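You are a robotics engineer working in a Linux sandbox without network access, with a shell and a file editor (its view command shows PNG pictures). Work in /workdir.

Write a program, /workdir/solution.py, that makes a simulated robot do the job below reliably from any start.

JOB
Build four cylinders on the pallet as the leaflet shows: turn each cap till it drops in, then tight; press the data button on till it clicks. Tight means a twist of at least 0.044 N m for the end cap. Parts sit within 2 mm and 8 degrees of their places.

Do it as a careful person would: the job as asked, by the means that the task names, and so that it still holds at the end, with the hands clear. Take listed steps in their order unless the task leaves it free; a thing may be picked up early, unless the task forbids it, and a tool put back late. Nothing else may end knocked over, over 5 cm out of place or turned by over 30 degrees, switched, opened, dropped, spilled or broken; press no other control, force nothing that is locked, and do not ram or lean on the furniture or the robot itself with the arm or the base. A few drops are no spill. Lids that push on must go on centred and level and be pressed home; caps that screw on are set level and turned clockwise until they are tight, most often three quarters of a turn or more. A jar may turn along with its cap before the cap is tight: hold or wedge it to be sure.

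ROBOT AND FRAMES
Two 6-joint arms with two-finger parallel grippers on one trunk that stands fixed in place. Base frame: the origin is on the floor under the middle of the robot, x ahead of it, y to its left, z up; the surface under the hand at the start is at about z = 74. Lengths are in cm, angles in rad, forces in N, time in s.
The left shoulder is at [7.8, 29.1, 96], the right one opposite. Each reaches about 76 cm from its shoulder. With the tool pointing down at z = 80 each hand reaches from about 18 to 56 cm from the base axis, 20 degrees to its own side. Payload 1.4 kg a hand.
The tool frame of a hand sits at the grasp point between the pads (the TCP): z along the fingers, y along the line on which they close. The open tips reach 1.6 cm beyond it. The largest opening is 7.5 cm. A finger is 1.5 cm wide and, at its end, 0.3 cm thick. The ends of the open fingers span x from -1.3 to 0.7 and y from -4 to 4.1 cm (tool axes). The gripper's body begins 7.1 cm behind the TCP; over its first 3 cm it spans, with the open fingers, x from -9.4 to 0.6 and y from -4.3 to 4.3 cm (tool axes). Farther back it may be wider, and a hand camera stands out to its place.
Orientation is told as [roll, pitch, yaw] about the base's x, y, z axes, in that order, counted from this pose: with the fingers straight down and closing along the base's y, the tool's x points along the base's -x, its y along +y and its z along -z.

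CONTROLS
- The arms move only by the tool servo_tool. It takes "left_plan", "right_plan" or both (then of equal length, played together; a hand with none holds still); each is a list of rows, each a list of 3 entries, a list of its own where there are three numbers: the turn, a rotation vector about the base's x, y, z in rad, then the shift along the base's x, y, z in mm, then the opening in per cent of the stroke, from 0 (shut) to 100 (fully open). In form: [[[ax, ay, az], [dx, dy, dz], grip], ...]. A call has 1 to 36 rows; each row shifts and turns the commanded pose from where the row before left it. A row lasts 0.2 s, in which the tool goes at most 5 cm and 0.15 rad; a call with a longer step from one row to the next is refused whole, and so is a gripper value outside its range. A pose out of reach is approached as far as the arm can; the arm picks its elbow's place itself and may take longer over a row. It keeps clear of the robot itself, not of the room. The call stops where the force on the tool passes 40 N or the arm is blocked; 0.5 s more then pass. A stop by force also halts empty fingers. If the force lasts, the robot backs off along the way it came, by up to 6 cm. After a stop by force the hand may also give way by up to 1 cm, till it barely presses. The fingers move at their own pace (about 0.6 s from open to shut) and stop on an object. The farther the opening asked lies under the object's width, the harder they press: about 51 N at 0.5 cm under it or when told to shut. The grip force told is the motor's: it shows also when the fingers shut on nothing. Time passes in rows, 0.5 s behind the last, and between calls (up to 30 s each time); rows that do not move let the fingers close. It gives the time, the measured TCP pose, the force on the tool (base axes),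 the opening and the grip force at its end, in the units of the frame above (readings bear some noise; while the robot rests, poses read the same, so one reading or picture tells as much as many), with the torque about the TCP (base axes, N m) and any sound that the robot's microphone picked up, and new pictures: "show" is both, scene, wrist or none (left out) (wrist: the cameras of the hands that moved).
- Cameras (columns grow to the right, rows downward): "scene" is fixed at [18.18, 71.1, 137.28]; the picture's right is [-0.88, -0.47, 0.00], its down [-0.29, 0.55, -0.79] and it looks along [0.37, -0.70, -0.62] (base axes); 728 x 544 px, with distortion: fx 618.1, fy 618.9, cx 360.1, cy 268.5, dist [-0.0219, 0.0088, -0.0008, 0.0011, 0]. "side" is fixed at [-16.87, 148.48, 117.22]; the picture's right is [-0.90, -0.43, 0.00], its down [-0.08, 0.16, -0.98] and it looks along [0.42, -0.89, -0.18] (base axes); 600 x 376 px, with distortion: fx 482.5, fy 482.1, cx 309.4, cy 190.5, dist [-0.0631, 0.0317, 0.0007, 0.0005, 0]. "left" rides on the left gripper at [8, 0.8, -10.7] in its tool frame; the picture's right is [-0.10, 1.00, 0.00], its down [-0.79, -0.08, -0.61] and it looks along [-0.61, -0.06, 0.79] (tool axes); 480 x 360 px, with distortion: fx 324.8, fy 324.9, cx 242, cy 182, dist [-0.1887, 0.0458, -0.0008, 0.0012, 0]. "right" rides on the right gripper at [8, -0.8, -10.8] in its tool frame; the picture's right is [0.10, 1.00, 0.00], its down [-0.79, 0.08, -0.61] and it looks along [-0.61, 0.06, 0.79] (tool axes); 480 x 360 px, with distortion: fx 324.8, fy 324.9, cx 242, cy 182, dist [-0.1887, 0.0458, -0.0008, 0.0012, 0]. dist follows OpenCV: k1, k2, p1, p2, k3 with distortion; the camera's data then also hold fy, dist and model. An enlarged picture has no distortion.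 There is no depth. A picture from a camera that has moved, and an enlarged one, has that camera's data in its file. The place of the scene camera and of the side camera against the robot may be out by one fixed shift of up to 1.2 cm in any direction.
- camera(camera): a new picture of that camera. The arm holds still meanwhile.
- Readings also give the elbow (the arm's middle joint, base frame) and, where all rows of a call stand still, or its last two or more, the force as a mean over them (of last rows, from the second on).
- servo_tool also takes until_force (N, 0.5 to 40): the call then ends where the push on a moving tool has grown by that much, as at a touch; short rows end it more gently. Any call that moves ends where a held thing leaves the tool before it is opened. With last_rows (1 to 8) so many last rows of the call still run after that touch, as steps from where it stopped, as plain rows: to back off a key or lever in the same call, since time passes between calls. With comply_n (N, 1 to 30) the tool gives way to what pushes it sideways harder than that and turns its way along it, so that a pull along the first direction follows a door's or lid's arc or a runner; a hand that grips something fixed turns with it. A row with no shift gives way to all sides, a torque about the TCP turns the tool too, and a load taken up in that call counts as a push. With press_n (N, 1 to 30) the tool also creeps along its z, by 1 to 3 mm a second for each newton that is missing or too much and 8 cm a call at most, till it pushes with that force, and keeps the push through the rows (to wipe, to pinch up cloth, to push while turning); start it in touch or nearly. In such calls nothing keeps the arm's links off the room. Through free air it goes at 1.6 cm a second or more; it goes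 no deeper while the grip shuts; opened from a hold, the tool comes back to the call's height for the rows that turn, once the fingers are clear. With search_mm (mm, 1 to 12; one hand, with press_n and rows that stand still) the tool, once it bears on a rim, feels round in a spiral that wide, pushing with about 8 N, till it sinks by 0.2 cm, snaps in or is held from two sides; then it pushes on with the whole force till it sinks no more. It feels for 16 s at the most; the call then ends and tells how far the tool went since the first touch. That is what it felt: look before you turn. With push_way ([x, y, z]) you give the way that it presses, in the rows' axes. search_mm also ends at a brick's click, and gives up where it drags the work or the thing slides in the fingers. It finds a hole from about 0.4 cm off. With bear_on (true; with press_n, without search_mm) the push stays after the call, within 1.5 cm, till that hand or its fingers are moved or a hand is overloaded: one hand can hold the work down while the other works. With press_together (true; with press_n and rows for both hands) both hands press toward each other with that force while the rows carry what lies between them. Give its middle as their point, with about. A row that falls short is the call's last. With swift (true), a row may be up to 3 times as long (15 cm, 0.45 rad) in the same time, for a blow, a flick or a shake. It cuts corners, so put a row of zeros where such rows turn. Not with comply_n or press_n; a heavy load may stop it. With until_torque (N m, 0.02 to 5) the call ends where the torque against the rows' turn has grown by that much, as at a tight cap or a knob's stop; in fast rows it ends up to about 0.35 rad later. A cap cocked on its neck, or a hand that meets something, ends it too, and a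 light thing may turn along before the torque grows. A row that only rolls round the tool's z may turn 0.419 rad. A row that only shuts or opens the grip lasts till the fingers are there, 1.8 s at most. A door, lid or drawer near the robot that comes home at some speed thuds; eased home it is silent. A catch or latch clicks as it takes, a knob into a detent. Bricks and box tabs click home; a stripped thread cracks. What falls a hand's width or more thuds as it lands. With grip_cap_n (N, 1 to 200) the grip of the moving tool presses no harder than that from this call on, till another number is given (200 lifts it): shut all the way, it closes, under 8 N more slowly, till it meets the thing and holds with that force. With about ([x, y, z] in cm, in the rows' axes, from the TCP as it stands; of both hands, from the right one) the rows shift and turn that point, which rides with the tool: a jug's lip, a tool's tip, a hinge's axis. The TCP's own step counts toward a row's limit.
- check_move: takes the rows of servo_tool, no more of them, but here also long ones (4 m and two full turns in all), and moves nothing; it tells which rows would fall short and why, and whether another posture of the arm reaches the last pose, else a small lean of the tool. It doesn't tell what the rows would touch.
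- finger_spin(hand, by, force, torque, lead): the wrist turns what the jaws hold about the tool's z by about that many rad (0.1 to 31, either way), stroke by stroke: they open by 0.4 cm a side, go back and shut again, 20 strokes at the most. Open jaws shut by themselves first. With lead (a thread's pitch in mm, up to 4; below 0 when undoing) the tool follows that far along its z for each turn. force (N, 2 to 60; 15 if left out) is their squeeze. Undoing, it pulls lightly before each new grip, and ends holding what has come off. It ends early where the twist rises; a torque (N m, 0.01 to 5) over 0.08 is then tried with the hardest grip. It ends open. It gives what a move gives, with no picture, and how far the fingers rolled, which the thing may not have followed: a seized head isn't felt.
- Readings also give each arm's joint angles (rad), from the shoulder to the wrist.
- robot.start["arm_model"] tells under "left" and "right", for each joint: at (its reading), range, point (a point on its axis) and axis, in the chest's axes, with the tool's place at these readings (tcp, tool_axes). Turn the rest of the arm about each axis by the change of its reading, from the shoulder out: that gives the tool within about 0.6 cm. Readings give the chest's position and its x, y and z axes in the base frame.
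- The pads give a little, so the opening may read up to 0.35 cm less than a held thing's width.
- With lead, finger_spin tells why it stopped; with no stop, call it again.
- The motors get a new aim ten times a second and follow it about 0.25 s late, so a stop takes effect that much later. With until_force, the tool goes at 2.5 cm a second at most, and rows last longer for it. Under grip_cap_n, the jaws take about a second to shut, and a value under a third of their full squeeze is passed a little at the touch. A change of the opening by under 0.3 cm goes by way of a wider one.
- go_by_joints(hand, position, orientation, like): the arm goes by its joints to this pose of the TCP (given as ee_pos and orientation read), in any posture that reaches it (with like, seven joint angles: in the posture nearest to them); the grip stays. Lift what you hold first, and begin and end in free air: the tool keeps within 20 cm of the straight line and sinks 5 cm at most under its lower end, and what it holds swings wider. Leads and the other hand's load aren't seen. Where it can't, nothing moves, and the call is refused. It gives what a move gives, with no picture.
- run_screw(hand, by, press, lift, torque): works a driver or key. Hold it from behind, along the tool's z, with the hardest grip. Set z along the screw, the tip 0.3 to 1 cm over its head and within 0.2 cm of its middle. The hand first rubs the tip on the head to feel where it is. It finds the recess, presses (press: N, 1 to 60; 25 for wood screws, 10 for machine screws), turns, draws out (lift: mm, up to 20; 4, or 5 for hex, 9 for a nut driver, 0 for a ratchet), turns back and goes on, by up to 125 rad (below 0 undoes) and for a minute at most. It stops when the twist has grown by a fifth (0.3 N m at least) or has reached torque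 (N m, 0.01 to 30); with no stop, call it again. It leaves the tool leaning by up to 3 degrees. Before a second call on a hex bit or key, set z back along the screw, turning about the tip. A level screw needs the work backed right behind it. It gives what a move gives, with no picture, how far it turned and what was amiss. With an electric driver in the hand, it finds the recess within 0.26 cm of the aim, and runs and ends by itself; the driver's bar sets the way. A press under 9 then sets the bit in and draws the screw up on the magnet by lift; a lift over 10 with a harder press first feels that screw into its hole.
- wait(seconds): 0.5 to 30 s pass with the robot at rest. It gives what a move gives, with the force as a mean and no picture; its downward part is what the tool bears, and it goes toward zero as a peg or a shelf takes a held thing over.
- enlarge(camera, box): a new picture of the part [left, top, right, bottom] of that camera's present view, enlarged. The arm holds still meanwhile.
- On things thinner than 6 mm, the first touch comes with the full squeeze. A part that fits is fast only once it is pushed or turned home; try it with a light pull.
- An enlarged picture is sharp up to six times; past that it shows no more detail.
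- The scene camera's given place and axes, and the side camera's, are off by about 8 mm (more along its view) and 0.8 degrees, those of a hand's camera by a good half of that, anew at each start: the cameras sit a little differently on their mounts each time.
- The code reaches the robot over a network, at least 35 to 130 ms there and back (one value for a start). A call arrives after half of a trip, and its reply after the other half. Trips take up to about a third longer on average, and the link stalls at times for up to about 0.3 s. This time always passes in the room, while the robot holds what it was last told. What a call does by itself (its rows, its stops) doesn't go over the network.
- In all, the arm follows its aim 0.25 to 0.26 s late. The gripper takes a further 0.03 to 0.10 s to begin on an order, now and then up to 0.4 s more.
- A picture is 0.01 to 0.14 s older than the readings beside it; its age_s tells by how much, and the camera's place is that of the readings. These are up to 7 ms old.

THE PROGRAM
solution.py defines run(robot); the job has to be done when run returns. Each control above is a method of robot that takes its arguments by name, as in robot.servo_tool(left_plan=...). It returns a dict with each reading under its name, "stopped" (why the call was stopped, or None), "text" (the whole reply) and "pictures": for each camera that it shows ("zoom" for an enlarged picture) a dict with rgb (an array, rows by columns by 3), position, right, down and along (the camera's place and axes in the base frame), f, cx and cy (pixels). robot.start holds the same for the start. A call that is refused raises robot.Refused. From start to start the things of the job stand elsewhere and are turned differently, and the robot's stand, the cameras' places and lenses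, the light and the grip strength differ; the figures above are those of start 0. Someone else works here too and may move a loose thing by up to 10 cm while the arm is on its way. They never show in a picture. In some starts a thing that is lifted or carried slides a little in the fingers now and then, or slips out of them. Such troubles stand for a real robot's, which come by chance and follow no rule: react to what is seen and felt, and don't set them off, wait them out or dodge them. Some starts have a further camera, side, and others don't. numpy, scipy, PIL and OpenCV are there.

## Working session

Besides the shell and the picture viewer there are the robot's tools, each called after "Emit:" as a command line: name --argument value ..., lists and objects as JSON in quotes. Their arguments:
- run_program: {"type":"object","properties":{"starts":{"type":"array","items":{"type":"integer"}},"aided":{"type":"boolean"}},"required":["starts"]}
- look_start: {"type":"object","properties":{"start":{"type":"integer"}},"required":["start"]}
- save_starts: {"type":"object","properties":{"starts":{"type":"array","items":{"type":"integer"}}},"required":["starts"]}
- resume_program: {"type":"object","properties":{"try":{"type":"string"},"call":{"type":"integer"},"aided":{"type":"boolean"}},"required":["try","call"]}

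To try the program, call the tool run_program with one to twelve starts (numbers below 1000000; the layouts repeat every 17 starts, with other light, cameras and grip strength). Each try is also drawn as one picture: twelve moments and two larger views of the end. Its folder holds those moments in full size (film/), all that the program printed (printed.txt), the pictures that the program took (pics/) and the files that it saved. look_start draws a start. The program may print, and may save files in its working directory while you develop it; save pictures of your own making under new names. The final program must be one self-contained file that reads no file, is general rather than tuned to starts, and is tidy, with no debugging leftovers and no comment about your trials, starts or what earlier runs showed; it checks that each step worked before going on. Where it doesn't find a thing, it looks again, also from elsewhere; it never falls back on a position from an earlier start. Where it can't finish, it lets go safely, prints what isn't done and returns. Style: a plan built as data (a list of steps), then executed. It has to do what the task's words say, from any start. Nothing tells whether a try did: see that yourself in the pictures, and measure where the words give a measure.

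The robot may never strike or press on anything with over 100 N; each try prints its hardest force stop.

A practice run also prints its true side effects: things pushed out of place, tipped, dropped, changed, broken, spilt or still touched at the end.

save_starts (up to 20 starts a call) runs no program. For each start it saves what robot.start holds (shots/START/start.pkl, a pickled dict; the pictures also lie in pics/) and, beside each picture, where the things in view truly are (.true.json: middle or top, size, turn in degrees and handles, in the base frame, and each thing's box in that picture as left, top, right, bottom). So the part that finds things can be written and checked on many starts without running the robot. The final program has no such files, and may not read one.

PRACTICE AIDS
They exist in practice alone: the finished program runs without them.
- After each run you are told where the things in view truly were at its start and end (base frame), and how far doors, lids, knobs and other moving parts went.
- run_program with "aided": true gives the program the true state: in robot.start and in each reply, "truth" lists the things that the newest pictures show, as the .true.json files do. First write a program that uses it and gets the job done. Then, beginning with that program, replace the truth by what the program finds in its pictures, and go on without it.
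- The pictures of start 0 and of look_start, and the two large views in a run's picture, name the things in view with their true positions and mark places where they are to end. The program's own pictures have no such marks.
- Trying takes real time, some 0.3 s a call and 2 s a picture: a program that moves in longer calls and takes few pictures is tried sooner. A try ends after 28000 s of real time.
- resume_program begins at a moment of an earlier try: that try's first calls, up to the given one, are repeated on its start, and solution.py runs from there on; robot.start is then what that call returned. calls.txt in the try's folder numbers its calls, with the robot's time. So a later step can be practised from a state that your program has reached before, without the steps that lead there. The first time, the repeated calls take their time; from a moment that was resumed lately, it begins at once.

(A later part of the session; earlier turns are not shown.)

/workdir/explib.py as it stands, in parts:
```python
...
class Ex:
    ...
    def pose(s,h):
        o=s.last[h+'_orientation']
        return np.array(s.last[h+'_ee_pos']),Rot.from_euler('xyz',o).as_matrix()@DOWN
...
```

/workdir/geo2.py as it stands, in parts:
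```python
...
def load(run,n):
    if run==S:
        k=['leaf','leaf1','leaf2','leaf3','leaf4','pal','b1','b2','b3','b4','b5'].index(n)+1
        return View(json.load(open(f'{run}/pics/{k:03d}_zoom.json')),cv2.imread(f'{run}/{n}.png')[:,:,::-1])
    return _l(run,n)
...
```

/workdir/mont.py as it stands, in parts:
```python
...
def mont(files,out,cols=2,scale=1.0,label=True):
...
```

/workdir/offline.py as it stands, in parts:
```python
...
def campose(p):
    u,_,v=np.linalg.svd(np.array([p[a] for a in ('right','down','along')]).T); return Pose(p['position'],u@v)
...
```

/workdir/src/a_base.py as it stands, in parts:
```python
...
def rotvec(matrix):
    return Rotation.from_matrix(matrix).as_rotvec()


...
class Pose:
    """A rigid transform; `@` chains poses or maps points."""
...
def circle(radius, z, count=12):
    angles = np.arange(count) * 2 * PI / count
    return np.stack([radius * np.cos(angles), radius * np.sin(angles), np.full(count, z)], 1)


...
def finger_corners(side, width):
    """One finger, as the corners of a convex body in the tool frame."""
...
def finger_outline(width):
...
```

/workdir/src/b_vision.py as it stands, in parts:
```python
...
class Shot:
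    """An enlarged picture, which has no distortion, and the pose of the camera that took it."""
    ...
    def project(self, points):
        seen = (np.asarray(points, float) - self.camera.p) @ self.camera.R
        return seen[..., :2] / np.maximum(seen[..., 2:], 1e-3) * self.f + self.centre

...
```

```bash
cd /workdir; cat src/a_base.py
```

```text
"""Builds four cylinders on the workpiece pallet, in the order of the leaflet.

Every part and the pallet are found by fitting their outlines to enlarged pictures. The arms'
readings are only good for coarse moves, so each grasp and each fit is steered by the hand's own
camera, which sees the fingers, the held part and its place in one picture.

Lengths are in cm, angles in rad, in the robot's base frame.
"""
import itertools
from dataclasses import dataclass, field

import cv2
import numpy as np
from scipy.ndimage import gaussian_filter1d
from scipy.spatial import ConvexHull
from scipy.spatial.transform import Rotation

PI = np.pi
UP = np.array([0.0, 0.0, 1.0])
DOWNWARD = np.diag([-1.0, 1.0, -1.0])      # the tool's axes with the fingers straight down
TABLE = 74.0
WORK_AREA = ((16.5, 80.0), (-50.0, 50.0))

# The pallet, in its own frame: the origin is the foot of the pin, the label lies toward +x.
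PLATE = 78.12
PLATE_HALF = (5.53, 8.2)
PLATE_CORNER = 0.98
LABEL = ((4.04, 5.53), (-1.885, 2.7))
POCKETS = ((3.29, 5.5), (-3.29, -5.5), (3.29, -5.5), (-3.29, 5.5))
POCKET_RADIUS = 2.047
POCKET_DEPTH = 0.5
PIN_HEIGHT = 0.78
PIN = len(POCKETS)                         # the pin counts as the fifth place

# The hand, in the tool frame.
STROKE = 7.5
TIP_Z, TIP_NEAR, TIP_FAR = 1.6, 0.55, -0.65
LENS = 8.0, -10.8

# What the colour does across an edge, going outward: a gradient in RGB, or ANY.
ANY = np.zeros(3)
LIGHTER = np.full(3, 0.5)
DARKER = -LIGHTER


class Trouble(Exception):
    """A step did not go as it should."""


# ------------------------------------------------------------------------------------ geometry

def unit(v):
    return v / np.maximum(np.linalg.norm(v, axis=-1, keepdims=True), 1e-9)


def norm(v):
    return float(np.linalg.norm(v))


def wrap(angle):
    return (angle + PI) % (2 * PI) - PI


def rot(vector):
    return cv2.Rodrigues(np.asarray(vector, float))[0]


def rotvec(matrix):
    return Rotation.from_matrix(matrix).as_rotvec()


def heading(angle):
    return np.array([np.cos(angle), np.sin(angle), 0.0])


def bearing(v):
    return float(np.arctan2(v[1], v[0]))


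def turn_onto(a, b):
    """The shortest rotation that takes the direction a to the direction b."""
    axis = np.cross(a, b)
    return rot(unit(axis) * np.arctan2(norm(axis), a @ b))


def tool_axes(yaw, lean):
    """Fingers that close level and point down, leaning away from the robot toward the yaw."""
    return rot(UP * yaw) @ rot([0.0, -lean, 0.0]) @ DOWNWARD


def yaw_and_lean(axes):
    yaw = bearing(np.cross(axes[:, 1], UP))
    return yaw, float(np.arctan2(axes[:, 2] @ heading(yaw), -axes[2, 2]))


class Pose:
    """A rigid transform; `@` chains poses or maps points."""

    def __init__(self, p=(0.0, 0.0, 0.0), R=None):
        self.p = np.array(p, float)
        self.R = np.eye(3) if R is None else np.array(R, float)

    def __matmul__(self, other):
        if isinstance(other, Pose):
            return Pose(self.p + self.R @ other.p, self.R @ other.R)
        return np.asarray(other, float) @ self.R.T + self.p

    def inv(self):
        return Pose(-self.p @ self.R, self.R.T)

    def shifted(self, by):
        return Pose(self.p + by, self.R)

    def turned(self, rotation, about):
        return Pose(about + rotation @ (self.p - about), rotation @ self.R)

    @property
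    def axis(self):
        return self.R[:, 2]

    @property
    def tilt(self):
        return float(np.arccos(np.clip(self.R[2, 2], -1.0, 1.0)))


def circle(radius, z, count=12):
    angles = np.arange(count) * 2 * PI / count
    return np.stack([radius * np.cos(angles), radius * np.sin(angles), np.full(count, z)], 1)


def solid(points, margin=0.0):
    """The convex hull of the points, as rows [n, d] with n.x + d <= 0 inside."""
    planes = np.unique(ConvexHull(points).equations.round(5), axis=0)
    return planes - [0.0, 0.0, 0.0, margin]


def drum(pose, radius, low, high):
    """A cylinder about the pose's axis, as a solid."""
    normals = np.vstack([circle(1.0, 0.0, 16), UP, -UP]) @ pose.R.T
    reach = np.r_[np.full(16, radius), high, -low]
    return np.column_stack([normals, -normals @ pose.p - reach])


def hidden(points, eye, solids):
    """Which of the points lie behind or inside one of the solids, seen from the eye."""
    result = np.zeros(len(points), bool)
    for planes in solids:
        outside = points @ planes[:, :3].T + planes[:, 3]
        slope = (eye - points) @ planes[:, :3].T
        crossing = -outside / np.where(np.abs(slope) < 1e-9, 1e-9, slope)
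        enters = np.where(slope < 0, crossing, 0.0).max(1).clip(0.0)
        leaves = np.where(slope >= 0, crossing, 1.0).min(1).clip(None, 1.0)
        result |= enters < leaves
    return result


# ------------------------------------------------------------------------------------ outlines
# An outline is an array of samples [point, tangent, outward, cue] in the thing's own frame.

def arc(radius, z, cue, middle=0.0, half=PI, centre=(0.0, 0.0)):
    count = max(8, int(half / PI * (20 + 16 * radius)))
    angles = middle + half * ((2 * np.arange(count) + 1) / count - 1)
    outward = np.stack([np.cos(angles), np.sin(angles), np.zeros(count)], 1)
    return np.hstack([np.r_[centre, z] + radius * outward, np.cross(UP, outward), outward,
                      np.tile(cue, (count, 1))])


def segment(a, b, outward, cue, count=10):
    a, b = np.array(a, float), np.array(b, float)
    points = a + (np.arange(count)[:, None] + 0.5) / count * (b - a)
    return np.hstack([points, np.tile(np.r_[unit(b - a), outward, cue], (count, 1))])


def round_outline(edges, eye, centre=(0.0, 0.0, 0.0)):
    """The outline of a turned part; its near and far arcs and its flanks face the eye."""
    centre = np.array(centre, float)
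    toward = bearing(eye - centre)
    pieces = []
    for where, radius, z, cue in edges:
        spread = np.arccos(min(radius / max(norm((eye - centre)[:2]), 1e-3), 0.95))
        if where == "flanks":
            for outward in (heading(toward + spread), heading(toward - spread)):
                pieces.append(segment(radius * outward + UP * z[0], radius * outward + UP * z[1],
                                      outward, cue, int(4 + 4 * (z[1] - z[0]))))
        else:
            middle, half = {"ring": (0.0, PI), "near": (toward, 0.92 * spread),
                            "far": (toward + PI, 0.97 * (PI - spread))}[where]
            pieces.append(arc(radius, z, cue, middle, half))
    outline = np.vstack(pieces)
    outline[:, :3] += centre
    return outline


def coil_outline(count=150):
    radius, turns, low, high = 0.71, 4.0, 0.04, 1.56
    t = np.linspace(0.0, 1.0, count)
    angles = 2 * PI * turns * t
    outward = np.stack([np.cos(angles), np.sin(angles), np.zeros(count)], 1)
    tangent = np.cross(UP, outward) + UP * (high - low) / (2 * PI * turns * radius)
    return np.hstack([radius * outward + np.outer(low + (high - low) * t, UP), unit(tangent),
                      outward, np.zeros((count, 3))])


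def pallet_outline(filled, eye):
    """The plate, its label, and each pocket or what stands in it."""
    (hx, hy), corner = PLATE_HALF, PLATE_CORNER
    pieces = []
    for s in (1, -1):
        pieces.append(segment([s * hx, corner - hy, 0], [s * hx, hy - corner, 0], [s, 0, 0], ANY, 30))
        pieces.append(segment([corner - hx, s * hy, 0], [hx - corner, s * hy, 0], [0, s, 0], ANY, 20))
        for t in (1, -1):
            pieces.append(segment([s * hx, t * (hy - corner), 0], [s * (hx - corner), t * hy, 0],
                                  [s, t, 0], ANY, 5))
    for centre, parts in zip(POCKETS, filled):
        if not parts:
            pieces.append(arc(POCKET_RADIUS, 0.0, LIGHTER, centre=centre))
            continue
        edges = [("near", 2.02, POCKET_DEPTH, ANY), ("flanks", 2.0, (0.8, 2.3), ANY)]
        edges += ([("ring", 1.98, 2.78, DARKER)] if parts[-1] is CAP
                  else [("far", 1.98, 2.5, ANY), ("ring", 1.25, 2.3, DARKER)])
        pieces.append(round_outline(edges, eye, np.r_[centre, -POCKET_DEPTH]))
    return np.vstack(pieces)


def pallet_solids(pose, filled):
    """What stands on the pallet and hides its edges."""
    solids = [drum(pose @ Pose(np.r_[centre, 0.0]), 1.88, 0.0, 2.2 if parts[-1] is CAP else 1.7)
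              for centre, parts in zip(POCKETS, filled) if parts]
    return solids + [drum(pose, 1.2, 0.0, 1.5)] * bool(filled[PIN])


def finger_corners(side, width):
    """One finger, as the corners of a convex body in the tool frame."""
    corners = np.array([[TIP_NEAR, 0, TIP_Z], [TIP_FAR, 0, TIP_Z], [TIP_NEAR, 0.29, TIP_Z],
                        [TIP_FAR, 0.25, TIP_Z], [0.6, 0.76, -1.1], [-3.1, 0.3, -1.1],
                        [0.6, 0, -1.1], [-3.1, 0, -1.1]])
    root = np.array([[0.7, 0, -6.4], [0.7, 2.9, -6.4], [-8.0, 0, -6.4], [-8.0, 1.5, -6.4]])
    return [(body + [0, width / 2, 0]) * [1, side, 1]
            for body in (corners, np.vstack([corners[4:], root]))]


def finger_outline(width):
    pieces = []
    for s in (1, -1):
        y = s * width / 2
        tip, knee, root = (np.array(corner) for corner in (
            [TIP_NEAR, y + s * 0.29, TIP_Z], [0.6, y + s * 0.76, -1.1], [0.65, y + s * 1.76, -3.5]))
        pieces += [segment(tip + 0.1 * (knee - tip), knee + 0.1 * (tip - knee), [0, s, 0], LIGHTER, 16),
                   segment(knee + 0.1 * (root - knee), root, [0, s, 0], LIGHTER, 16),
                   segment([TIP_NEAR, y + s * 0.05, TIP_Z], [TIP_NEAR, y + s * 0.22, TIP_Z], UP, LIGHTER, 5)]
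    return np.vstack(pieces)


# --------------------------------------------------------------------------------------- parts

@dataclass(eq=False)
class Kind:
    """A kind of part. Its own frame lies in the middle of its underside."""
    name: str
    radius: float
    height: float
    width: float               # between the fingers
    bite: float                # how far the fingertips reach below its top
    squeeze: float             # N
    hue: tuple = None          # degrees
    edges: tuple = ()          # (where, radius, z, cue); none for the coil
    bodies: tuple = ()         # (radius, low, high) of what hides its own edges
    pallor: float = 0.4        # the least saturation of its colour

    def outline(self, eye):
        return round_outline(self.edges, eye) if self.edges else coil_outline()

    def solids(self, pose):
        return [drum(pose, *body) for body in self.bodies]

    def hull(self, pose, margin=0.0):
        return drum(pose, self.radius + margin, -margin, self.height + margin)


def barrel(name, hue, bore, boss, pallor):
    return Kind(name, 2.0, 2.5, 4.0, 1.2, 25.0, hue, pallor=pallor, edges=(
        ("flanks", 2.0, (0.2, 2.3), ANY), ("near", 2.0, 0.03, ANY), ("far", 1.99, 2.5, ANY),
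        ("near", 2.0, 2.46, ANY), ("ring", boss, 2.31, DARKER), ("ring", bore, 2.28, LIGHTER)))


def piston(name, hue, radius):
    return Kind(name, radius, 2.2, 0.82, 0.75, 15.0, hue, bodies=((0.36, 0.5, 2.1),), edges=(
        ("flanks", 0.41, (0.7, 2.0), ANY), ("near", radius, 0.02, ANY), ("far", radius, 0.42, ANY),
        ("ring", 0.159, 2.2, ANY), ("far", 0.352, 2.2, ANY)))


WIDE_BARREL = barrel("wide-bore barrel", (13, 31), 1.045, 1.274, 0.5)
NARROW_BARREL = barrel("narrow-bore barrel", (112, 162), 0.836, 1.224, 0.33)
LARGE_PISTON = piston("large piston", (-14, 11), 1.0)
SMALL_PISTON = piston("small piston", (30, 50), 0.8)
SPRING = Kind("spring", 0.75, 1.6, 1.5, 0.7, 8.0, (29, 50), pallor=0.17)
BUTTON = Kind("data button", 1.1, 1.33, 2.2, 0.8, 40.0, (46, 66), edges=(
    ("flanks", 1.1, (0.2, 1.1), ANY), ("near", 1.1, 0.02, ANY), ("far", 1.1, 1.22, ANY),
    ("ring", 0.6, 1.33, DARKER), ("ring", 0.696, 1.33, LIGHTER)))
CAP = Kind("end cap", 2.0, 0.8, 4.0, 0.3, 25.0, edges=(
    ("ring", 2.003, 0.8, DARKER), ("near", 2.0, 0.5, ANY), ("ring", 0.464, 0.8, LIGHTER)))
KINDS = (BUTTON, WIDE_BARREL, NARROW_BARREL, LARGE_PISTON, SMALL_PISTON, SPRING, CAP)
```

```bash
cd /workdir; cat src/b_vision.py
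```

```text
# -------------------------------------------------------------------------------------- seeing

class Shot:
    """An enlarged picture, which has no distortion, and the pose of the camera that took it."""

    def __init__(self, picture, camera):
        self.rgb = np.asarray(picture["rgb"], np.float32)
        self.camera = camera
        self.f = float(picture["f"])
        self.centre = np.array([picture["cx"], picture["cy"]], float)
        self.size = np.array(self.rgb.shape[1::-1])
        self.tones = None

    def project(self, points):
        seen = (np.asarray(points, float) - self.camera.p) @ self.camera.R
        return seen[..., :2] / np.maximum(seen[..., 2:], 1e-3) * self.f + self.centre

    def on_plane(self, pixel, z):
        """The point at height z that shows at the pixel; far away if the ray does not sink."""
        ray = self.camera.R @ np.r_[(np.asarray(pixel) - self.centre) / self.f, 1.0]
        return self.camera.p + ray * (z - self.camera.p[2]) / min(ray[2], -1e-3)

    def scale(self, point):
        """Pixels to the cm at the point."""
        return self.f / max((point - self.camera.p) @ self.camera.axis, 1.0)

    def shows(self, pixels, margin=4.0):
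        return ((pixels > margin) & (pixels < self.size - 1 - margin)).all(-1)

    def colours(self):
        """Hue (degrees, -60 to 300), saturation and value, with the colour cast taken out."""
        if self.tones is None:
            rgb = cv2.GaussianBlur(self.rgb, (0, 0), 0.7)
            few = rgb[::4, ::4].reshape(-1, 3)
            grey = few[(np.ptp(few, axis=1) < 0.16 * few.max(1)) & (few.max(1) > 90)]
            if len(grey) > 200:
                cast = np.median(grey, 0)
                rgb = rgb * np.clip(cast.mean() / cast, 0.94, 1.06).astype(np.float32)
            hue, saturation, value = cv2.split(cv2.cvtColor(rgb, cv2.COLOR_RGB2HSV))
            self.tones = (hue + 60) % 360 - 60, saturation, value
        return self.tones

    def wire(self, point):
        """A picture in which brass wire near the point stands out as ridges."""
        hue, saturation, value = self.colours()
        brass = np.sqrt(saturation * value) * 8 * np.exp(-((hue - 40) / 11) ** 4)
        brass *= np.clip(saturation / 0.25, 0, 1) ** 2
        thick = max(0.03 * self.scale(point), 0.7)
        return cv2.GaussianBlur(brass, (0, 0), thick) - cv2.GaussianBlur(brass, (0, 0), 2.5 * thick)

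    def from_above(self, xs, ys, z):
        """The picture laid flat on a level plane: rows along x, columns along y."""
        grid = np.stack(np.broadcast_arrays(xs[:, None], ys[None, :], z), -1)
        pixels = self.project(grid)
        return sample(self.rgb, pixels), self.shows(pixels)


def sample(image, pixels):
    pixels = np.clip(pixels, -1e4, 1e4).astype(np.float32)
    return cv2.remap(image, pixels[..., 0], pixels[..., 1], cv2.INTER_LINEAR,
                     borderMode=cv2.BORDER_REPLICATE)


def visible_part(shot, outline, pose, solids):
    """The samples that the shot shows: their points, pixels, outward normals and cues."""
    points = pose @ outline[:, :3]
    pixels = shot.project(points)
    along = unit(shot.project(points + 0.01 * outline[:, 3:6] @ pose.R.T) - pixels)
    normals = along[:, ::-1] * [1, -1]
    outward = shot.project(points + 0.01 * outline[:, 6:9] @ pose.R.T) - pixels
    normals *= np.where((outward * normals).sum(1) < 0, -1, 1)[:, None]
    keep = shot.shows(pixels) & ~hidden(points, shot.camera.p, solids)
    return points[keep], pixels[keep], normals[keep], outline[keep, 9:]


def edge_strength(gradient, cues):
    """How well colour gradients [sample, place, rgb] match the samples' cues."""
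    return np.where(cues.any(1)[:, None], (gradient * cues[:, None]).sum(2),
                    0.8 * np.linalg.norm(gradient, axis=2))


def nearest_edges(image, pixels, normals, cues, reach):
    """How far along each normal the best edge (in a grey picture: ridge) lies; NaN for none."""
    steps = np.arange(-np.ceil(reach) - 3, np.ceil(reach) + 3.1, 0.5)
    across = pixels[:, None] + steps[None, :, None] * normals[:, None]
    along = (normals[:, ::-1] * [1, -1])[:, None]
    profile = sum(sample(image, across + k * along) for k in (-1.5, 0.0, 1.5)) / 3
    if image.ndim == 2:
        strength = gaussian_filter1d(profile, 1.5, axis=1)
    else:
        strength = edge_strength(2 * gaussian_filter1d(profile, 2.0, axis=1, order=1), cues)
    before, here, after = strength[:, :-2], strength[:, 1:-1], strength[:, 2:]
    steps = steps[1:-1]
    peak = (here >= before) & (here > after) & (here > 1.6) & (np.abs(steps) <= reach)
    score = np.where(peak, np.sqrt(np.abs(here)) * np.exp(-1.5 * (steps / reach) ** 2), 0.0)
    best = np.arange(len(pixels)), score.argmax(1)
    bend = np.minimum(before[best] - 2 * here[best] + after[best], -1e-6)
    found = steps[best[1]] + 0.25 * (before[best] - after[best]) / bend
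    return np.where(score[best] > 0, found, np.nan)


@dataclass
class Match:
    """A fitted pose; `quality` is the share of the visible outline that lies on edges."""
    pose: Pose
    quality: float = 0.0
    samples: int = 0

    def good(self, least=0.55):
        return self.quality >= least and self.samples >= 25


def fit(views, start, prior, spread, reach):
    """Pulls outlines onto the edges in pictures.

    A view is (shot, image, outline_for(eye), solids_for(pose)). The pose is kept near the prior
    by `spread`: three lengths and three angles in the thing's own axes. `reach` is in cm.
    """
    pose, weight = start, np.asarray(spread, float) ** -2
    for share in (1.0, 1.0, 0.6, 0.4, 0.25, 0.0, 0.0, None):
        rows, misses, reaches = [], [], []
        for shot, image, outline_for, solids_for in views:
            points, pixels, normals, cues = visible_part(
                shot, outline_for(pose.inv() @ shot.camera.p), pose, solids_for(pose))
            if len(points) < 8:
                continue
            span = max(2.5, (share or 0.0) * reach * shot.scale(pose.p))
            motions = [np.broadcast_to(a, points.shape) for a in pose.R.T]
            motions += [np.cross(a, points - pose.p) for a in pose.R.T]
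            rows.append(np.stack([((shot.project(points + 1e-3 * m) - pixels) * normals).sum(1)
                                  for m in motions], 1) * 1e3)
            misses.append(nearest_edges(image, pixels, normals, cues, span))
            reaches.append(np.full(len(points), span))
        if not rows:
            return Match(start)
        slopes, miss, span = np.vstack(rows), np.concatenate(misses), np.concatenate(reaches)
        found, miss = np.isfinite(miss), np.nan_to_num(miss)
        if share is None:
            return Match(pose, float((found & (np.abs(miss) < 1.1)).mean()), len(miss))
        off = np.r_[(pose.p - prior.p) @ pose.R, rotvec(prior.R.T @ pose.R)]
        step = np.zeros(6)
        for tight in (1.0, 0.5, 0.33, 0.25):
            noise = np.maximum(tight * span, 0.7)
            trust = found / (1 + ((miss - slopes @ step) / noise) ** 2) ** 2 / noise ** 2
            trust *= min(1.0, 120 / len(miss))
            step = np.linalg.solve(slopes.T @ (slopes * trust[:, None]) + np.diag(weight),
                                   slopes.T @ (trust * miss) - weight * off)
        pose = pose @ Pose(step[:3], rot(step[3:]))


def best_shift(shot, image, outline, pose, solids, radius):
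    """Slides the outline over the picture; returns its best score and the pose that goes with it."""
    _, pixels, normals, cues = visible_part(shot, outline, pose, solids)
    if len(pixels) < 8:
        return 0.0, pose
    scale = shot.scale(pose.p)
    pace = max(1.0, 0.035 * scale, radius * scale / 22)
    steps = np.arange(-np.ceil(radius * scale / pace), np.ceil(radius * scale / pace) + 1) * pace
    shifts = np.stack(np.meshgrid(steps, steps), -1).reshape(-1, 2)
    places = pixels[:, None] + shifts[None]
    if image.ndim == 2:
        strength = sample(image, places)
    else:
        soft = cv2.GaussianBlur(image, (0, 0), 0.6 * pace)
        aside = pace * normals[:, None]
        strength = edge_strength(sample(soft, places + aside) - sample(soft, places - aside), cues)
    score = (strength / (np.abs(strength) + 14.0)).mean(0)
    score -= 0.03 * (shifts ** 2).sum(1) / steps[-1] ** 2
    return float(score.max()), pose.shifted(shot.camera.R[:, :2] @ shifts[score.argmax()] / scale)


def fit_part(shot, kind, guess, spread, radius, solids=()):
    """Fits a part that lies within `radius` of the guess, as the shot sees it."""
    image = shot.rgb if kind.edges else shot.wire(guess.p)
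    spins = [0.0] if kind.edges or radius < 0.25 else np.arange(12) * PI / 6
    outline = kind.outline(guess.inv() @ shot.camera.p)
    starts = [best_shift(shot, image, outline, guess @ Pose(R=rot(UP * spin)),
                         kind.solids(guess) + list(solids), radius) for spin in spins]
    view = shot, image, kind.outline, lambda pose: kind.solids(pose) + list(solids)
    matches = [fit([view], start, Pose(guess.p, start.R), spread, 0.14 if kind.edges else 0.1)
               for _, start in sorted(starts, key=lambda s: -s[0])[:3]]
    return max(matches, key=lambda match: match.quality)


def fit_pallet(shots, filled, guess, spread, reach, solids=()):
    views = [(shot, shot.rgb, lambda eye: pallet_outline(filled, eye),
              lambda pose: pallet_solids(pose, filled) + list(solids)) for shot in shots]
    return fit(views, guess, guess, spread, reach)


def ring_scores(shot, xs, ys, z, radius, cue):
    """For each point of a level plane, how much of a circle about it is an edge (0 to 1).

    The cue is 1 where the outside is the lighter, -1 where it is the darker, 0 for any change.
    """
    pace = xs[1] - xs[0]
    flat, shown = shot.from_above(xs, ys, z)
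    flat = cv2.GaussianBlur(flat, (0, 0), 0.9)
    slope = cv2.Sobel(flat, -1, 0, 1) + 1j * cv2.Sobel(flat, -1, 1, 0)
    slope = slope.mean(2) if cue else (slope ** 2).mean(2)
    slope *= shown / (np.abs(slope) + (14.0 if cue else 400.0))
    offsets = np.arange(-int(radius / pace) - 3, int(radius / pace) + 4) * pace
    around = offsets[:, None] + 1j * offsets[None, :]
    band = np.exp(-((np.abs(around) - radius) / pace) ** 2)
    kernel = band / band.sum() * np.exp(1j * np.angle(around) * (1 if cue else 2)) * (cue or 1)
    return sum(cv2.filter2D(part(slope).astype(np.float32), -1, part(kernel).astype(np.float32),
                            borderType=cv2.BORDER_CONSTANT) for part in (np.real, np.imag))


def peaks(scores, apart, least, most):
    """The places of the highest local maxima."""
    top = (scores >= cv2.dilate(scores, np.ones((apart, apart)))) & (scores > least)
    places = np.argwhere(top)
    chosen = []
    for place in places[np.argsort(-scores[top])]:
        if all(np.abs(place - other).max() > apart // 2 for other in chosen):
            chosen.append(place)
        if len(chosen) == most:
            break
    return chosen


def pallet_candidates(shot, filled, area, most=4):
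    """Poses within the area at which the four pockets, or what is in them, match the picture."""
    pace, rim = 0.15, 60
    xs, ys = (np.arange(low - rim * pace, high + rim * pace, pace) for low, high in area)
    looks = [(PLATE, POCKET_RADIUS, 1) if not parts
             else (PLATE - POCKET_DEPTH + 2.8, 2.0, -1) if parts[-1] is CAP
             else (PLATE - POCKET_DEPTH + 2.5, 1.95, 0) for parts in filled[:PIN]]
    rings = {}
    for look in set(looks):
        scores = ring_scores(shot, xs, ys, *look)
        rings[look] = cv2.dilate(scores, np.ones((5, 5))) + 0.2 * cv2.blur(scores, (3, 3))
    best = np.full((len(xs) - 2 * rim, len(ys) - 2 * rim), -9.0, np.float32)
    yaws = np.zeros_like(best)
    for yaw in np.arange(0.0, 2 * PI, 0.04):
        total = 0.0
        for look, centre in zip(looks, POCKETS):
            i, j = (rim + (rot(UP * yaw) @ np.r_[centre, 0.0])[:2] / pace).round().astype(int)
            total = total + rings[look][i:i + best.shape[0], j:j + best.shape[1]]
        yaws[total > best] = yaw
        best = np.maximum(best, total)
    return [Pose([xs[i + rim], ys[j + rim], PLATE], rot(UP * yaws[i, j]))
            for i, j in peaks(best, 13, 0.7, most)]


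def in_work_area(point):
    return all(low < value < high for value, (low, high) in zip(point, WORK_AREA))


def cap_candidates(shot, area):
    pace = 0.1
    xs, ys = (np.arange(low - 2.5, high + 2.5, pace) for low, high in area)
    z = TABLE + CAP.height
    rims = cv2.dilate(ring_scores(shot, xs, ys, z, 1.97, -1), np.ones((3, 3)))
    holes = cv2.dilate(ring_scores(shot, xs, ys, z, 0.45, 1), np.ones((5, 5)))
    return [np.array([xs[i], ys[j], TABLE]) for i, j in peaks(np.minimum(rims, holes), 25, 0.33, 8)]


def candidates(shot, kind, area=WORK_AREA):
    """Places on the table within the area where the picture suggests a part of this kind."""
    if kind is CAP:
        return cap_candidates(shot, area)
    hue, saturation, value = shot.colours()
    mask = ((hue > kind.hue[0]) & (hue < kind.hue[1]) & (saturation > kind.pallor)
            & (value * saturation > 14)).astype(np.uint8)
    middle = TABLE + 0.45 * kind.height
    scale = shot.scale(shot.on_plane(shot.size * [0.5, 0.3], middle))
    gap = int(0.25 * scale) * 2 + 1
    mask = cv2.morphologyEx(mask, cv2.MORPH_CLOSE, cv2.getStructuringElement(cv2.MORPH_ELLIPSE, (gap, gap)))
    if kind in (BUTTON, SPRING):       # their colour is near that of the tape on the table
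        depth = cv2.distanceTransform(mask, cv2.DIST_L2, 5)
        spots = [(place[::-1], depth[tuple(place)] ** 2 * PI)
                 for place in peaks(depth, int(kind.radius * scale) * 2 + 1, 0.3 * kind.radius * scale, 30)]
    else:
        _, _, stats, centres = cv2.connectedComponentsWithStats(mask)
        spots = zip(centres[1:], stats[1:, cv2.CC_STAT_AREA])
    places = []
    for pixel, size in spots:
        point = shot.on_plane(pixel, middle)
        share = size / (PI * (kind.radius * shot.scale(point)) ** 2)
        if ((0.5 if kind is BUTTON else 0.3) < share < 2.8
                and all(low < value < high for value, (low, high) in zip(point, area))):
            places.append(np.r_[point[:2], TABLE])
    return places


def has_its_colour(shot, kind, pose):
    """Whether the part's top, where it is fitted, has the colour of its kind."""
    if kind is SPRING:
        points = coil_outline()[:, :3]
    else:
        radius, z = {CAP: (1.2, 0.8), BUTTON: (0.85, 1.33), WIDE_BARREL: (1.87, 2.5),
                     NARROW_BARREL: (1.87, 2.5)}.get(kind, (0.7 * kind.radius, 0.42))
        points = circle(radius, z, 24)
    pixels = shot.project(pose @ points)[None]
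    hue, saturation, value = (sample(tone, pixels)[0] for tone in shot.colours())
    if kind is CAP:
        around = sample(shot.colours()[2], shot.project(pose @ circle(2.9, 0.0, 24))[None])
        return bool(np.median(saturation) < 0.2 and np.median(value) > np.percentile(around, 40))
    return bool(((hue > kind.hue[0] - 3) & (hue < kind.hue[1] + 3)
                 & (saturation > 0.8 * kind.pallor)).mean() > 0.45)


class Eye:
    """A camera that takes enlarged pictures. Its pose is put right by level things that it sees."""

    def __init__(self, robot, name):
        picture = robot.start["pictures"][name]
        self.robot, self.name = robot, name
        u, _, v = np.linalg.svd(np.array([picture[a] for a in ("right", "down", "along")]).T)
        self.camera = Pose(picture["position"], u @ v)
        self.f = float(picture["f"])
        self.centre = np.array([picture["cx"], picture["cy"]], float)
        self.bulge = np.array(picture.get("dist", np.zeros(2)))[:2]
        self.size = np.array(np.shape(picture["rgb"])[1::-1], float)

    def enlarge(self, middle, width):
        half = self.size / 2 * np.clip(width / self.size[0], 1 / 6, 1.0)
        middle = np.clip(middle, half, self.size - half)
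        box = [int(round(value)) for value in np.r_[middle - half, middle + half]]
        return Shot(self.robot.enlarge(camera=self.name, box=box)["pictures"]["zoom"], self.camera)

    def pixel(self, point):
        seen = self.camera.inv() @ point
        flat = seen[:2] / max(seen[2], 1.0)
        square = min(flat @ flat, 1.5)
        return self.centre + self.f * flat * (1 + self.bulge[0] * square + self.bulge[1] * square ** 2)

    def look(self, point=None, span=None):
        """The whole view, or the part of it that is `span` cm wide about the point."""
        if point is None:
            return self.enlarge(self.size / 2, self.size[0])
        return self.enlarge(self.pixel(point), span * self.f / norm(point - self.camera.p))

    def solids(self):
        """What of the robot itself hides the view."""
        return []

    def level(self, seen, z):
        """Takes note that a thing seen at this pose stands upright at z; returns its true pose."""
        turn = turn_onto(seen.axis, UP)
        change = Pose().turned(turn, seen.p).shifted(UP * (z - seen.p[2]))
        self.camera = change @ self.camera
        return change @ seen

    def find_pallet(self, shot, filled, area):
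        """The best match of the pallet within the area."""
        best = Match(Pose())
        for guess in pallet_candidates(shot, filled, area):
            close = self.look(guess.p, 27.0) if shot.scale(guess.p) < 12 else shot
            for _ in range(2):
                match = fit_pallet([close], filled, guess, [1, 1, 1.5, 0.06, 0.06, 0.06], 0.45, self.solids())
                guess = match.pose
            if match.samples > 80 and match.quality > best.quality:
                best = match
            if best.good(0.6):
                break
        return best

    def examine(self, shot, kind, place, slack):
        """The match of a part that stands about at this place on the table, or None."""
        if shot.scale(place) < 24 / kind.radius or not shot.shows(shot.project(place), 2.5 * shot.scale(place)):
            shot = self.look(place + UP * kind.height / 2, 3.5 + 2.6 * kind.radius)
        match = fit_part(shot, kind, Pose(place), [slack, slack, slack, 0.04, 0.04, 1.0], 0.6, self.solids())
        if not match.good(0.75):
            again = fit_part(shot, kind, match.pose, [slack, slack, slack, 0.04, 0.04, 1.0], 0.3, self.solids())
            match = max(match, again, key=lambda m: m.quality)
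        upright = match.pose.tilt < 0.15 and abs(match.pose.p[2] - TABLE) < 2 * slack
        return match if match.good() and upright and has_its_colour(shot, kind, match.pose) else None
```

```bash
cd /workdir; cat kin.py; echo ------; cat explib.py; echo ------; cat offline.py; echo -----; cat t1.py; echo ----; cat mont.py; ls runs
```

```text
import numpy as np
from scipy.spatial.transform import Rotation as Rot
DOWN=np.diag([-1.,1.,-1.])
def rot(v): return Rot.from_rotvec(v).as_matrix()
def logr(R): return Rot.from_matrix(R).as_rotvec()
def tool(yaw,lean): return rot([0,0,yaw])@rot([0,-lean,0])@DOWN
class Kin:
    def __init__(s,m,chest=(0,0,96)):
        k=[0,1,3,4,5,6]
        s.at=np.array(m['at'])[k]; s.rng=np.array(m['range'])[k]; s.pt=np.array(m['point'])[k]+chest
        s.ax=np.array(m['axis'])[k]; s.ax/=np.linalg.norm(s.ax,axis=1)[:,None]
        s.p=np.array(m['tcp'])+chest; s.R=Rot.from_matrix(np.array(m['tool_axes']).T).as_matrix()
    def fk(s,q,jac=False):
        R=np.eye(3);t=np.zeros(3);A=[];P=[]
        for i in range(6):
            A.append(R@s.ax[i]);P.append(R@s.pt[i]+t)
            Ri=rot(s.ax[i]*(q[i]-s.at[i])); t=t+R@(s.pt[i]-Ri@s.pt[i]); R=R@Ri
        p=R@s.p+t; R=R@s.R
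        if not jac: return p,R
        A=np.array(A);P=np.array(P)
        return p,R,np.vstack([np.cross(A,p-P).T,A.T])
    def ik(s,p,R,q=None,n=60):
        q=s.at.copy() if q is None else q.copy()
        for i in range(n):
            a,B,J=s.fk(q,True); e=np.r_[p-a,20*logr(R@B.T)]; J[3:]*=20
            if np.linalg.norm(e)<1e-3: return q
            d=np.linalg.solve(J.T@J+0.3*np.eye(6),J.T@e); d*=min(1,0.3/np.abs(d).max())
            q=np.clip(q+d,s.rng[:,0],s.rng[:,1])
        return q if np.linalg.norm(e)<0.02 else None
------
import pickle,cv2,time
LOG=[];VERB=False
class Ex:
    def __init__(s,robot):
        s.r=robot; s.last=robot.start; s.n=0
        s.grip={'left':100,'right':100}
    def pose(s,h):
        o=s.last[h+'_orientation']
        return np.array(s.last[h+'_ee_pos']),Rot.from_euler('xyz',o).as_matrix()@DOWN
    def rows(s,h,rows,tag='',**kw):
        r=s.r.servo_tool(**{h+'_plan':[[list(map(float,a)),list(map(float,b)),float(g)] for a,b,g in rows]},**kw)
        s.last=r; s.grip[h]=rows[-1][2]
        LOG.append(dict(tag=tag,h=h,rows=rows,kw=kw,r={k:v for k,v in r.items() if k!='pictures'}))
        if VERB: print(tag,r['t'],r[h+'_ee_pos'],r[h+'_orientation'],'F',r[h+'_force'],'T',r[h+'_wrist_torque'],'w',r[h+'_grip_width'],r[h+'_grasp_force'],r['stopped'] or '',[k+':'+str(r[k]) for k in r if 'sound' in k or 'hear' in k])
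        return r
    def by(s,h,d=(0,0,0),w=(0,0,0),g=None,n=None,tag='',still=0,**kw):
        d=np.array(d,float);w=np.array(w,float);g=s.grip[h] if g is None else g
        n=n or max(1,int(np.ceil(max(np.linalg.norm(d)/3,np.linalg.norm(w)/0.12))))
        return s.rows(h,[(w/n,d*10/n,g)]*n+[(np.zeros(3),np.zeros(3),g)]*still,tag,**kw)
    def to(s,h,p,R,**kw):
        a,B=s.pose(h); return s.by(h,np.array(p)-a,logr(R@B.T),**kw)
    def pic(s,cam,name,box=None):
        r=s.r.camera(camera=cam) if box is None else s.r.enlarge(camera=cam,box=list(box))
        p=r['pictures'][cam if box is None else 'zoom']
        cv2.imwrite(name+'.png',p['rgb'][:,:,::-1])
        LOG.append(dict(tag=name,pic={k:v for k,v in p.items() if k!='rgb'},truth=r.get('truth')))
        return p
def save(): pickle.dump(LOG,open('log.pkl','wb'))
------
"""helpers to use src/ offline"""
import glob,json,pickle,os
src=''.join(open(f).read() for f in sorted(glob.glob('/workdir/src/[a-z]_*.py')))
exec(compile(src,'src','exec'))
def pic(run,n):
    f=glob.glob(f'{run}/pics/{n:03d}_*.json')[0]; p=json.load(open(f)); p['rgb']=cv2.imread(f[:-4]+'png')[:,:,::-1]; return p
def campose(p):
    u,_,v=np.linalg.svd(np.array([p[a] for a in ('right','down','along')]).T); return Pose(p['position'],u@v)
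def draw(shot,outline,pose,solids=(),image=None,k=2):
    im=cv2.resize(shot.rgb,None,fx=k,fy=k).astype(np.uint8)[:,:,::-1].copy()
    pts,px,n,c=visible_part(shot,outline,pose,solids)
    if len(px):
        d=nearest_edges(shot.rgb if image is None else image,px,n,c,2.5)
        for a,e in zip(px,d): cv2.circle(im,tuple(int(q) for q in (a*k+(k-1)/2).round()),k,(255,255,0) if abs(e)<1.1 else (255,0,255),-1)
    return im
-----
from offline import *
import time
A='runs/007_start9'; L={l['tag']:l for l in pickle.load(open(A+'/log.pkl','rb'))}
ims=[]
for i,k in enumerate([WIDE_BARREL,LARGE_PISTON,NARROW_BARREL,SMALL_PISTON,CAP,SPRING,BUTTON]):
    for j in (0,1):
        p=dict(L[f'p{i}_{j}']['pic']); p['rgb']=cv2.imread(f'{A}/p{i}_{j}.png')[:,:,::-1]; s=Shot(p,campose(p)); t=time.time()
        C=candidates(s,k)
        for c in C[:1]:
            m=fit_part(s,k,Pose(c),[1,1,1,.04,.04,1],0.6); print(k.name,len(C),c.round(2),m.pose.p.round(2),np.degrees(m.pose.axis[:2]).round(1),round(m.quality,2),m.samples,has_its_colour(s,k,m.pose),round(time.time()-t,2))
            if k is SPRING: ims.append(draw(s,k.outline(0),m.pose,image=s.wire(m.pose.p)))
        if not C: print(k.name,'none')
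from mont import mont
mont(ims,'view/a.png',2,0.6)
----
import sys,cv2,numpy as np
def mont(files,out,cols=2,scale=1.0,label=True):
    ims=[cv2.imread(f) if isinstance(f,str) else f for f in files]
    h=max(i.shape[0] for i in ims); w=max(i.shape[1] for i in ims)
    rows=(len(ims)+cols-1)//cols
    M=np.zeros((rows*h,cols*w,3),np.uint8)
    for k,i in enumerate(ims):
        r,c=divmod(k,cols); M[r*h:r*h+i.shape[0],c*w:c*w+i.shape[1]]=i
        if label and isinstance(files[k],str): cv2.putText(M,files[k].split('/')[-1][:-4],(c*w+3,r*h+int(14/scale)),0,0.5/scale,(255,0,255),max(1,int(1/scale)))
    if scale!=1: M=cv2.resize(M,None,fx=scale,fy=scale,interpolation=cv2.INTER_AREA)
    cv2.imwrite(out,M)
if __name__=='__main__':
    mont(sys.argv[4:],sys.argv[1],int(sys.argv[2]),float(sys.argv[3]))
002_start0
003_start9
004_start1
004_start15
004_start8
004_start9
005_start8
006_start9
007_start9
008_start6
```

View /workdir/start0/pics/000_scene.png

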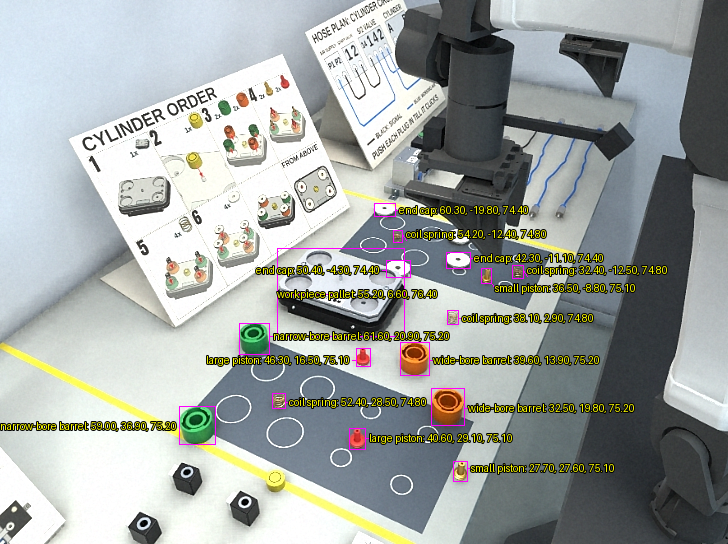

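```bash
cd /workdir; python3 - <<'E'
import pickle,numpy as np
s=pickle.load(open('shots/0/start.pkl','rb'))
m=s['arm_model']['left']
for k in m: print(k,np.round(m[k],3).tolist())
L=pickle.load(open('runs/008_start6/log.pkl','rb'))
for l in L[:14]:
    if 'r' in l: print(l['tag'],l['r']['t'],l['r'][l['h']+'_grip_width'],l['rows'][-1][2])
    else: print(l['tag'],{k:v for k,v in l['pic'].items() if k in('f','cx','cy')})
print([l for l in L if 'r' in l][0]['r']['text'])
E
ls runs/008_start6; head -5 runs/008_start6/calls.txt; cat e5.py
```

```text
at [0.485, 0.183, 0.0, 1.52, 1.433, 1.562, 0.485]
range [[-2.583, 3.019], [-1.536, 2.059], [0.0, 0.0], [0.035, 3.054], [-1.536, 1.536], [0.035, 3.107], [-2.059, 2.059]]
point [[6.0, 30.0, -4.09], [7.77, 29.07, 0.0], [7.77, 29.07, 0.0], [12.01, 26.83, 25.96], [34.2, 15.14, 28.68], [37.73, 13.28, 21.3], [34.24, 15.09, 17.75]]
axis [[0.0, 0.0, -1.0], [0.466, 0.885, 0.0], [0.0, 0.0, 0.0], [0.466, 0.885, 0.0], [0.466, 0.885, 0.0], [0.885, -0.466, 0.005], [-0.0, 0.01, 1.0]]
calls.txt
film
film.png
front1.png
front2.png
left0.png
left100.png
left25.png
left60.png
log.pkl
pics
printed.txt
right0.png
right100.png
right25.png
right60.png
side1.png
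side2.png
solution.py
1 2.0 s servo_tool
2 3.6 s servo_tool
3 4.3 s servo_tool
4 4.4 s enlarge
5 4.5 s enlarge
def run(robot):
    e=Ex(robot); h='left'
    S=View(robot.start['pictures']['scene'])
    e.to('right',[25,-35,98],tool(0,0.1))
    p=np.array([38,30,92.]); y=S.C-p; y/=np.linalg.norm(y)
    z=np.array([0,0,-1.]); z-=y*(z@y); z/=np.linalg.norm(z); R=np.stack([np.cross(y,z),y,z],1)
    e.to(h,p,R,g=0,still=4); e.to(h,p,R)
    u=S.project(p); e.pic('scene','side1',[u[0]-130,u[1]-150,u[0]+130,u[1]+45]); e.pic('scene','side2',[u[0]-60,u[1]-55,u[0]+60,u[1]+35])
    LOG.append(dict(tag='pose1',pose=e.pose(h)))
    R2=R@rot([0,0,np.pi/2]); e.to(h,p,R2,g=50,still=4); e.to(h,p,R2)
    e.pic('scene','front1',[u[0]-130,u[1]-150,u[0]+130,u[1]+45]); e.pic('scene','front2',[u[0]-60,u[1]-55,u[0]+60,u[1]+35])
    LOG.append(dict(tag='pose2',pose=e.pose(h)))
    for h,p,az in (('left',[48,12,86],-0.0),('right',[28,-3,86],0.8)):
        if h=='right': e.to('left',[25,35,98],tool(0,0.1))
        e.to(h,p,tool(az,0.1))
        for g in (100,60,25,0):
            e.by(h,g=g,still=3); e.pic(h,f'{h}{g}',[140,100,340,250]); LOG.append(dict(tag=f'P{h}{g}',pose=e.pose(h),w=e.last[h+'_grip_width']))
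    save()Traceback (most recent call last):
  File "<stdin>", line 4, in <module>
    return _wrapfunc(a, 'round', decimals=decimals, out=out)
    return _wrapit(obj, method, *args, **kwds)
    result = getattr(arr, method)(*args, **kwds)
numpy._core._exceptions._UFuncOutputCastingError: Cannot cast ufunc 'multiply' output from dtype('float64') to dtype('bool') with casting rule 'same_kind'
```

```bash
cd /workdir; python3 - <<'E'
import pickle,numpy as np
s=pickle.load(open('shots/0/start.pkl','rb'))
m=s['arm_model']['left']
print({k:m[k] for k in m if k not in('at','range','point','axis')})
L=pickle.load(open('runs/008_start6/log.pkl','rb'))
for l in L[:24]:
    if 'r' in l: print(l['tag'],l['r']['t'],l['r'][l['h']+'_grip_width'],l['rows'][-1][2])
print([l for l in L if 'r' in l][0]['r']['text'])
E
cd runs/008_start6; python3 ../../mont.py ../../view/a.png 2 1 left100.png left60.png left25.png right25.png
```

```text
{'slides': [False, False, False, False, False, False, False], 'tcp': [29.84, 14.95, 4.65], 'tool_axes': [[-1.0, -0.0004, -0.0005], [-0.0004, 0.9999, -0.0105], [0.0005, -0.0105, -0.9999]]}
 2.0 7.51 100
 3.6 0.0 0
 4.3 0.0 0
 5.9 3.81 50
 6.7 3.81 50
 8.8 3.81 50
 10.4 7.51 100
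 12.0 4.51 60
 13.7 1.89 25
 15.3 0.0 0
t: 2.0
left_ee_pos: [26.43, 6.89, 97.48]
left_orientation: [-0.012, -0.001, -0.002]
left_force: [0.5, 0.1, 0.1]
left_wrist_torque: [-0.02, 0.01, 0.02]
left_grip_width: 7.51
left_grasp_force: 0.1
left_joint angles: [0.747, 0.248, 0.0, 1.566, 1.318, 1.564, 0.745]
left_elbow: [12.21, 24.21, 121.59]
right_ee_pos: [24.83, -35.02, 97.86]
right_orientation: [-0.005, -0.099, -0.007]
right_force: [4.7, -0.3, 1.3]
right_wrist_torque: [-0.05, 0.01, -0.05]
right_grip_width: 7.51
right_grasp_force: 0.1
right_joint angles: [-0.225, -0.222, 0.0, 2.016, 1.251, 1.555, -0.216]
right_elbow: [2.3, -29.09, 121.79]
right joints allow a turn about the tool's z of: [2.443, -1.92]
chest position: [-0.0, -0.0, 96.01]
chest axes: [[1.0, 0.0, 0.0], [0.0, 1.0, 0.0], [0.0, 0.0, 1.0]]
```

View /workdir/view/a.png

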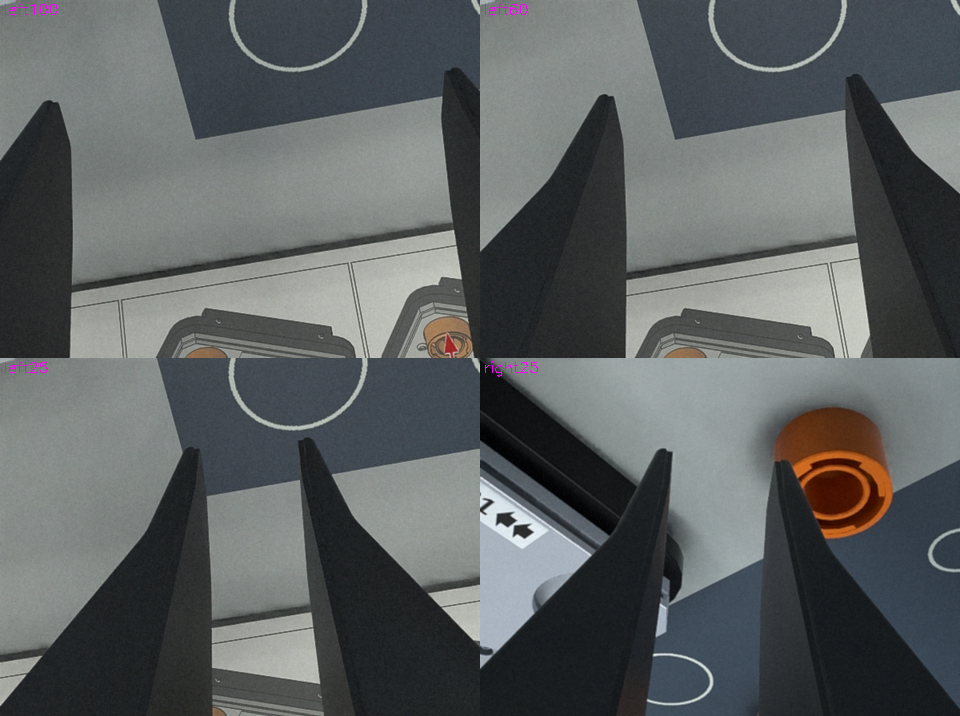

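```bash
cd /workdir; cat > t2.py <<'E'
from offline import *
A='runs/008_start6'; L={l['tag']:l for l in pickle.load(open(A+'/log.pkl','rb'))}
S=pickle.load(open('shots/6/start.pkl','rb'))
def rd(r,h): return Pose(r[h+'_ee_pos'],Rotation.from_euler('xyz',r[h+'_orientation']).as_matrix()@DOWNWARD)
ims=[]
for h in('left','right'):
    mount=rd(S,h).inv()@campose(S['pictures'][h])
    views=[]
    for g in (100,60,25):
        p=dict(L[f'{h}{g}']['pic']); p['rgb']=cv2.imread(f'{A}/{h}{g}.png')[:,:,::-1]; s=Shot(p,mount); w=L[f'P{h}{g}']['w']
        views.append((s,s.rgb,lambda eye,w=w:finger_outline(w),lambda pose:[]))
    m=fit(views,Pose(),Pose(),[.5,.5,.5,.01,.01,.01],0.7); m=fit(views,m.pose,Pose(),[.5,.5,.5,.01,.01,.01],0.2)
    print(h,m.pose.p.round(2),np.degrees(rotvec(m.pose.R)).round(2),m.quality)
    for (s,_,o,_),g in zip(views[1:],(60,25)):
        w=L[f'P{h}{g}']['w']
        for sg in(1,-1):
            u=s.project(m.pose@[0.3,sg*(w/2+.1),1.3]); k=8
            M=np.array([[k,0,120-k*u[0]],[0,k,130-k*u[1]]]); im=cv2.warpAffine((255*(s.rgb/255)**0.55).astype(np.uint8)[:,:,::-1],M,(240,360),flags=cv2.INTER_CUBIC)
            for q in s.project(m.pose@np.vstack([o(0)[:,:3],finger_corners(sg,w)[0][:4]])): cv2.circle(im,tuple(int(a) for a in M@np.r_[q,1]),2,(0,0,255),-1)
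            ims.append(im)
from mont import mont
mont(ims,'view/a.png',4,1)
E
python3 t2.py
```

```text
left [0.2  0.13 0.28] [-0.06  0.99  0.31] 0.9363057324840764
right [ 0.23  0.05 -0.08] [-0.32  0.26  0.12] 0.7986577181208053
```

View /workdir/view/a.png

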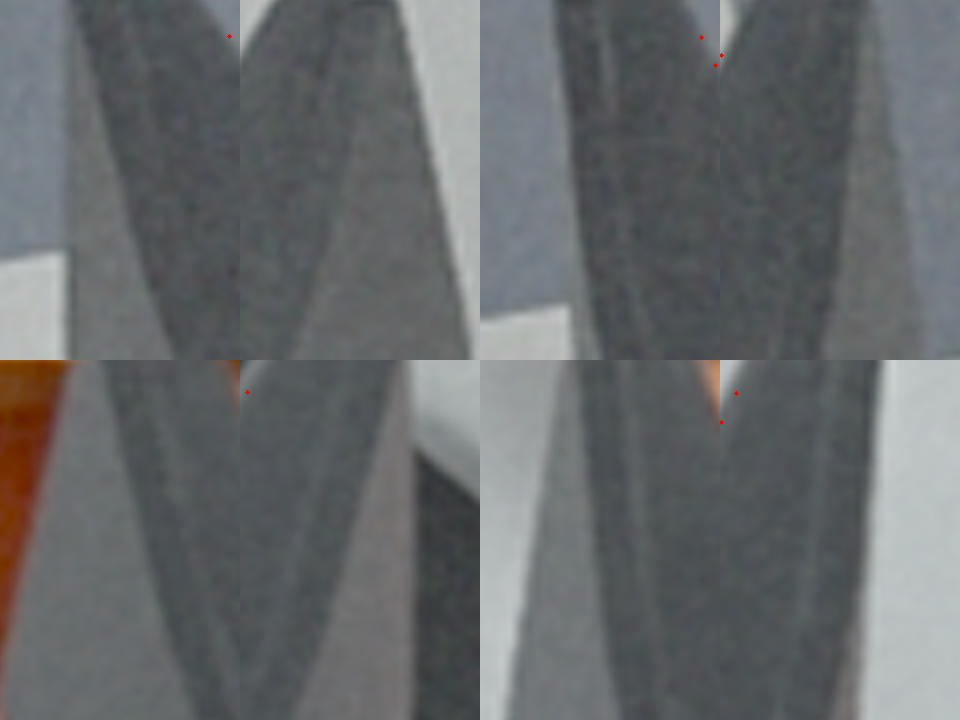

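```bash
cd /workdir; sed -i 's/\[0.3,sg\*(w\/2+.1),1.3\]); k=8/[0.55,sg*(w\/2+.15),1.6]); k=5/; s/130-k\*u\[1\]/40-k*u[1]/' t2.py; python3 t2.py
```

```text
left [0.2  0.13 0.28] [-0.06  0.99  0.31] 0.9363057324840764
right [ 0.23  0.05 -0.08] [-0.32  0.26  0.12] 0.7986577181208053
```

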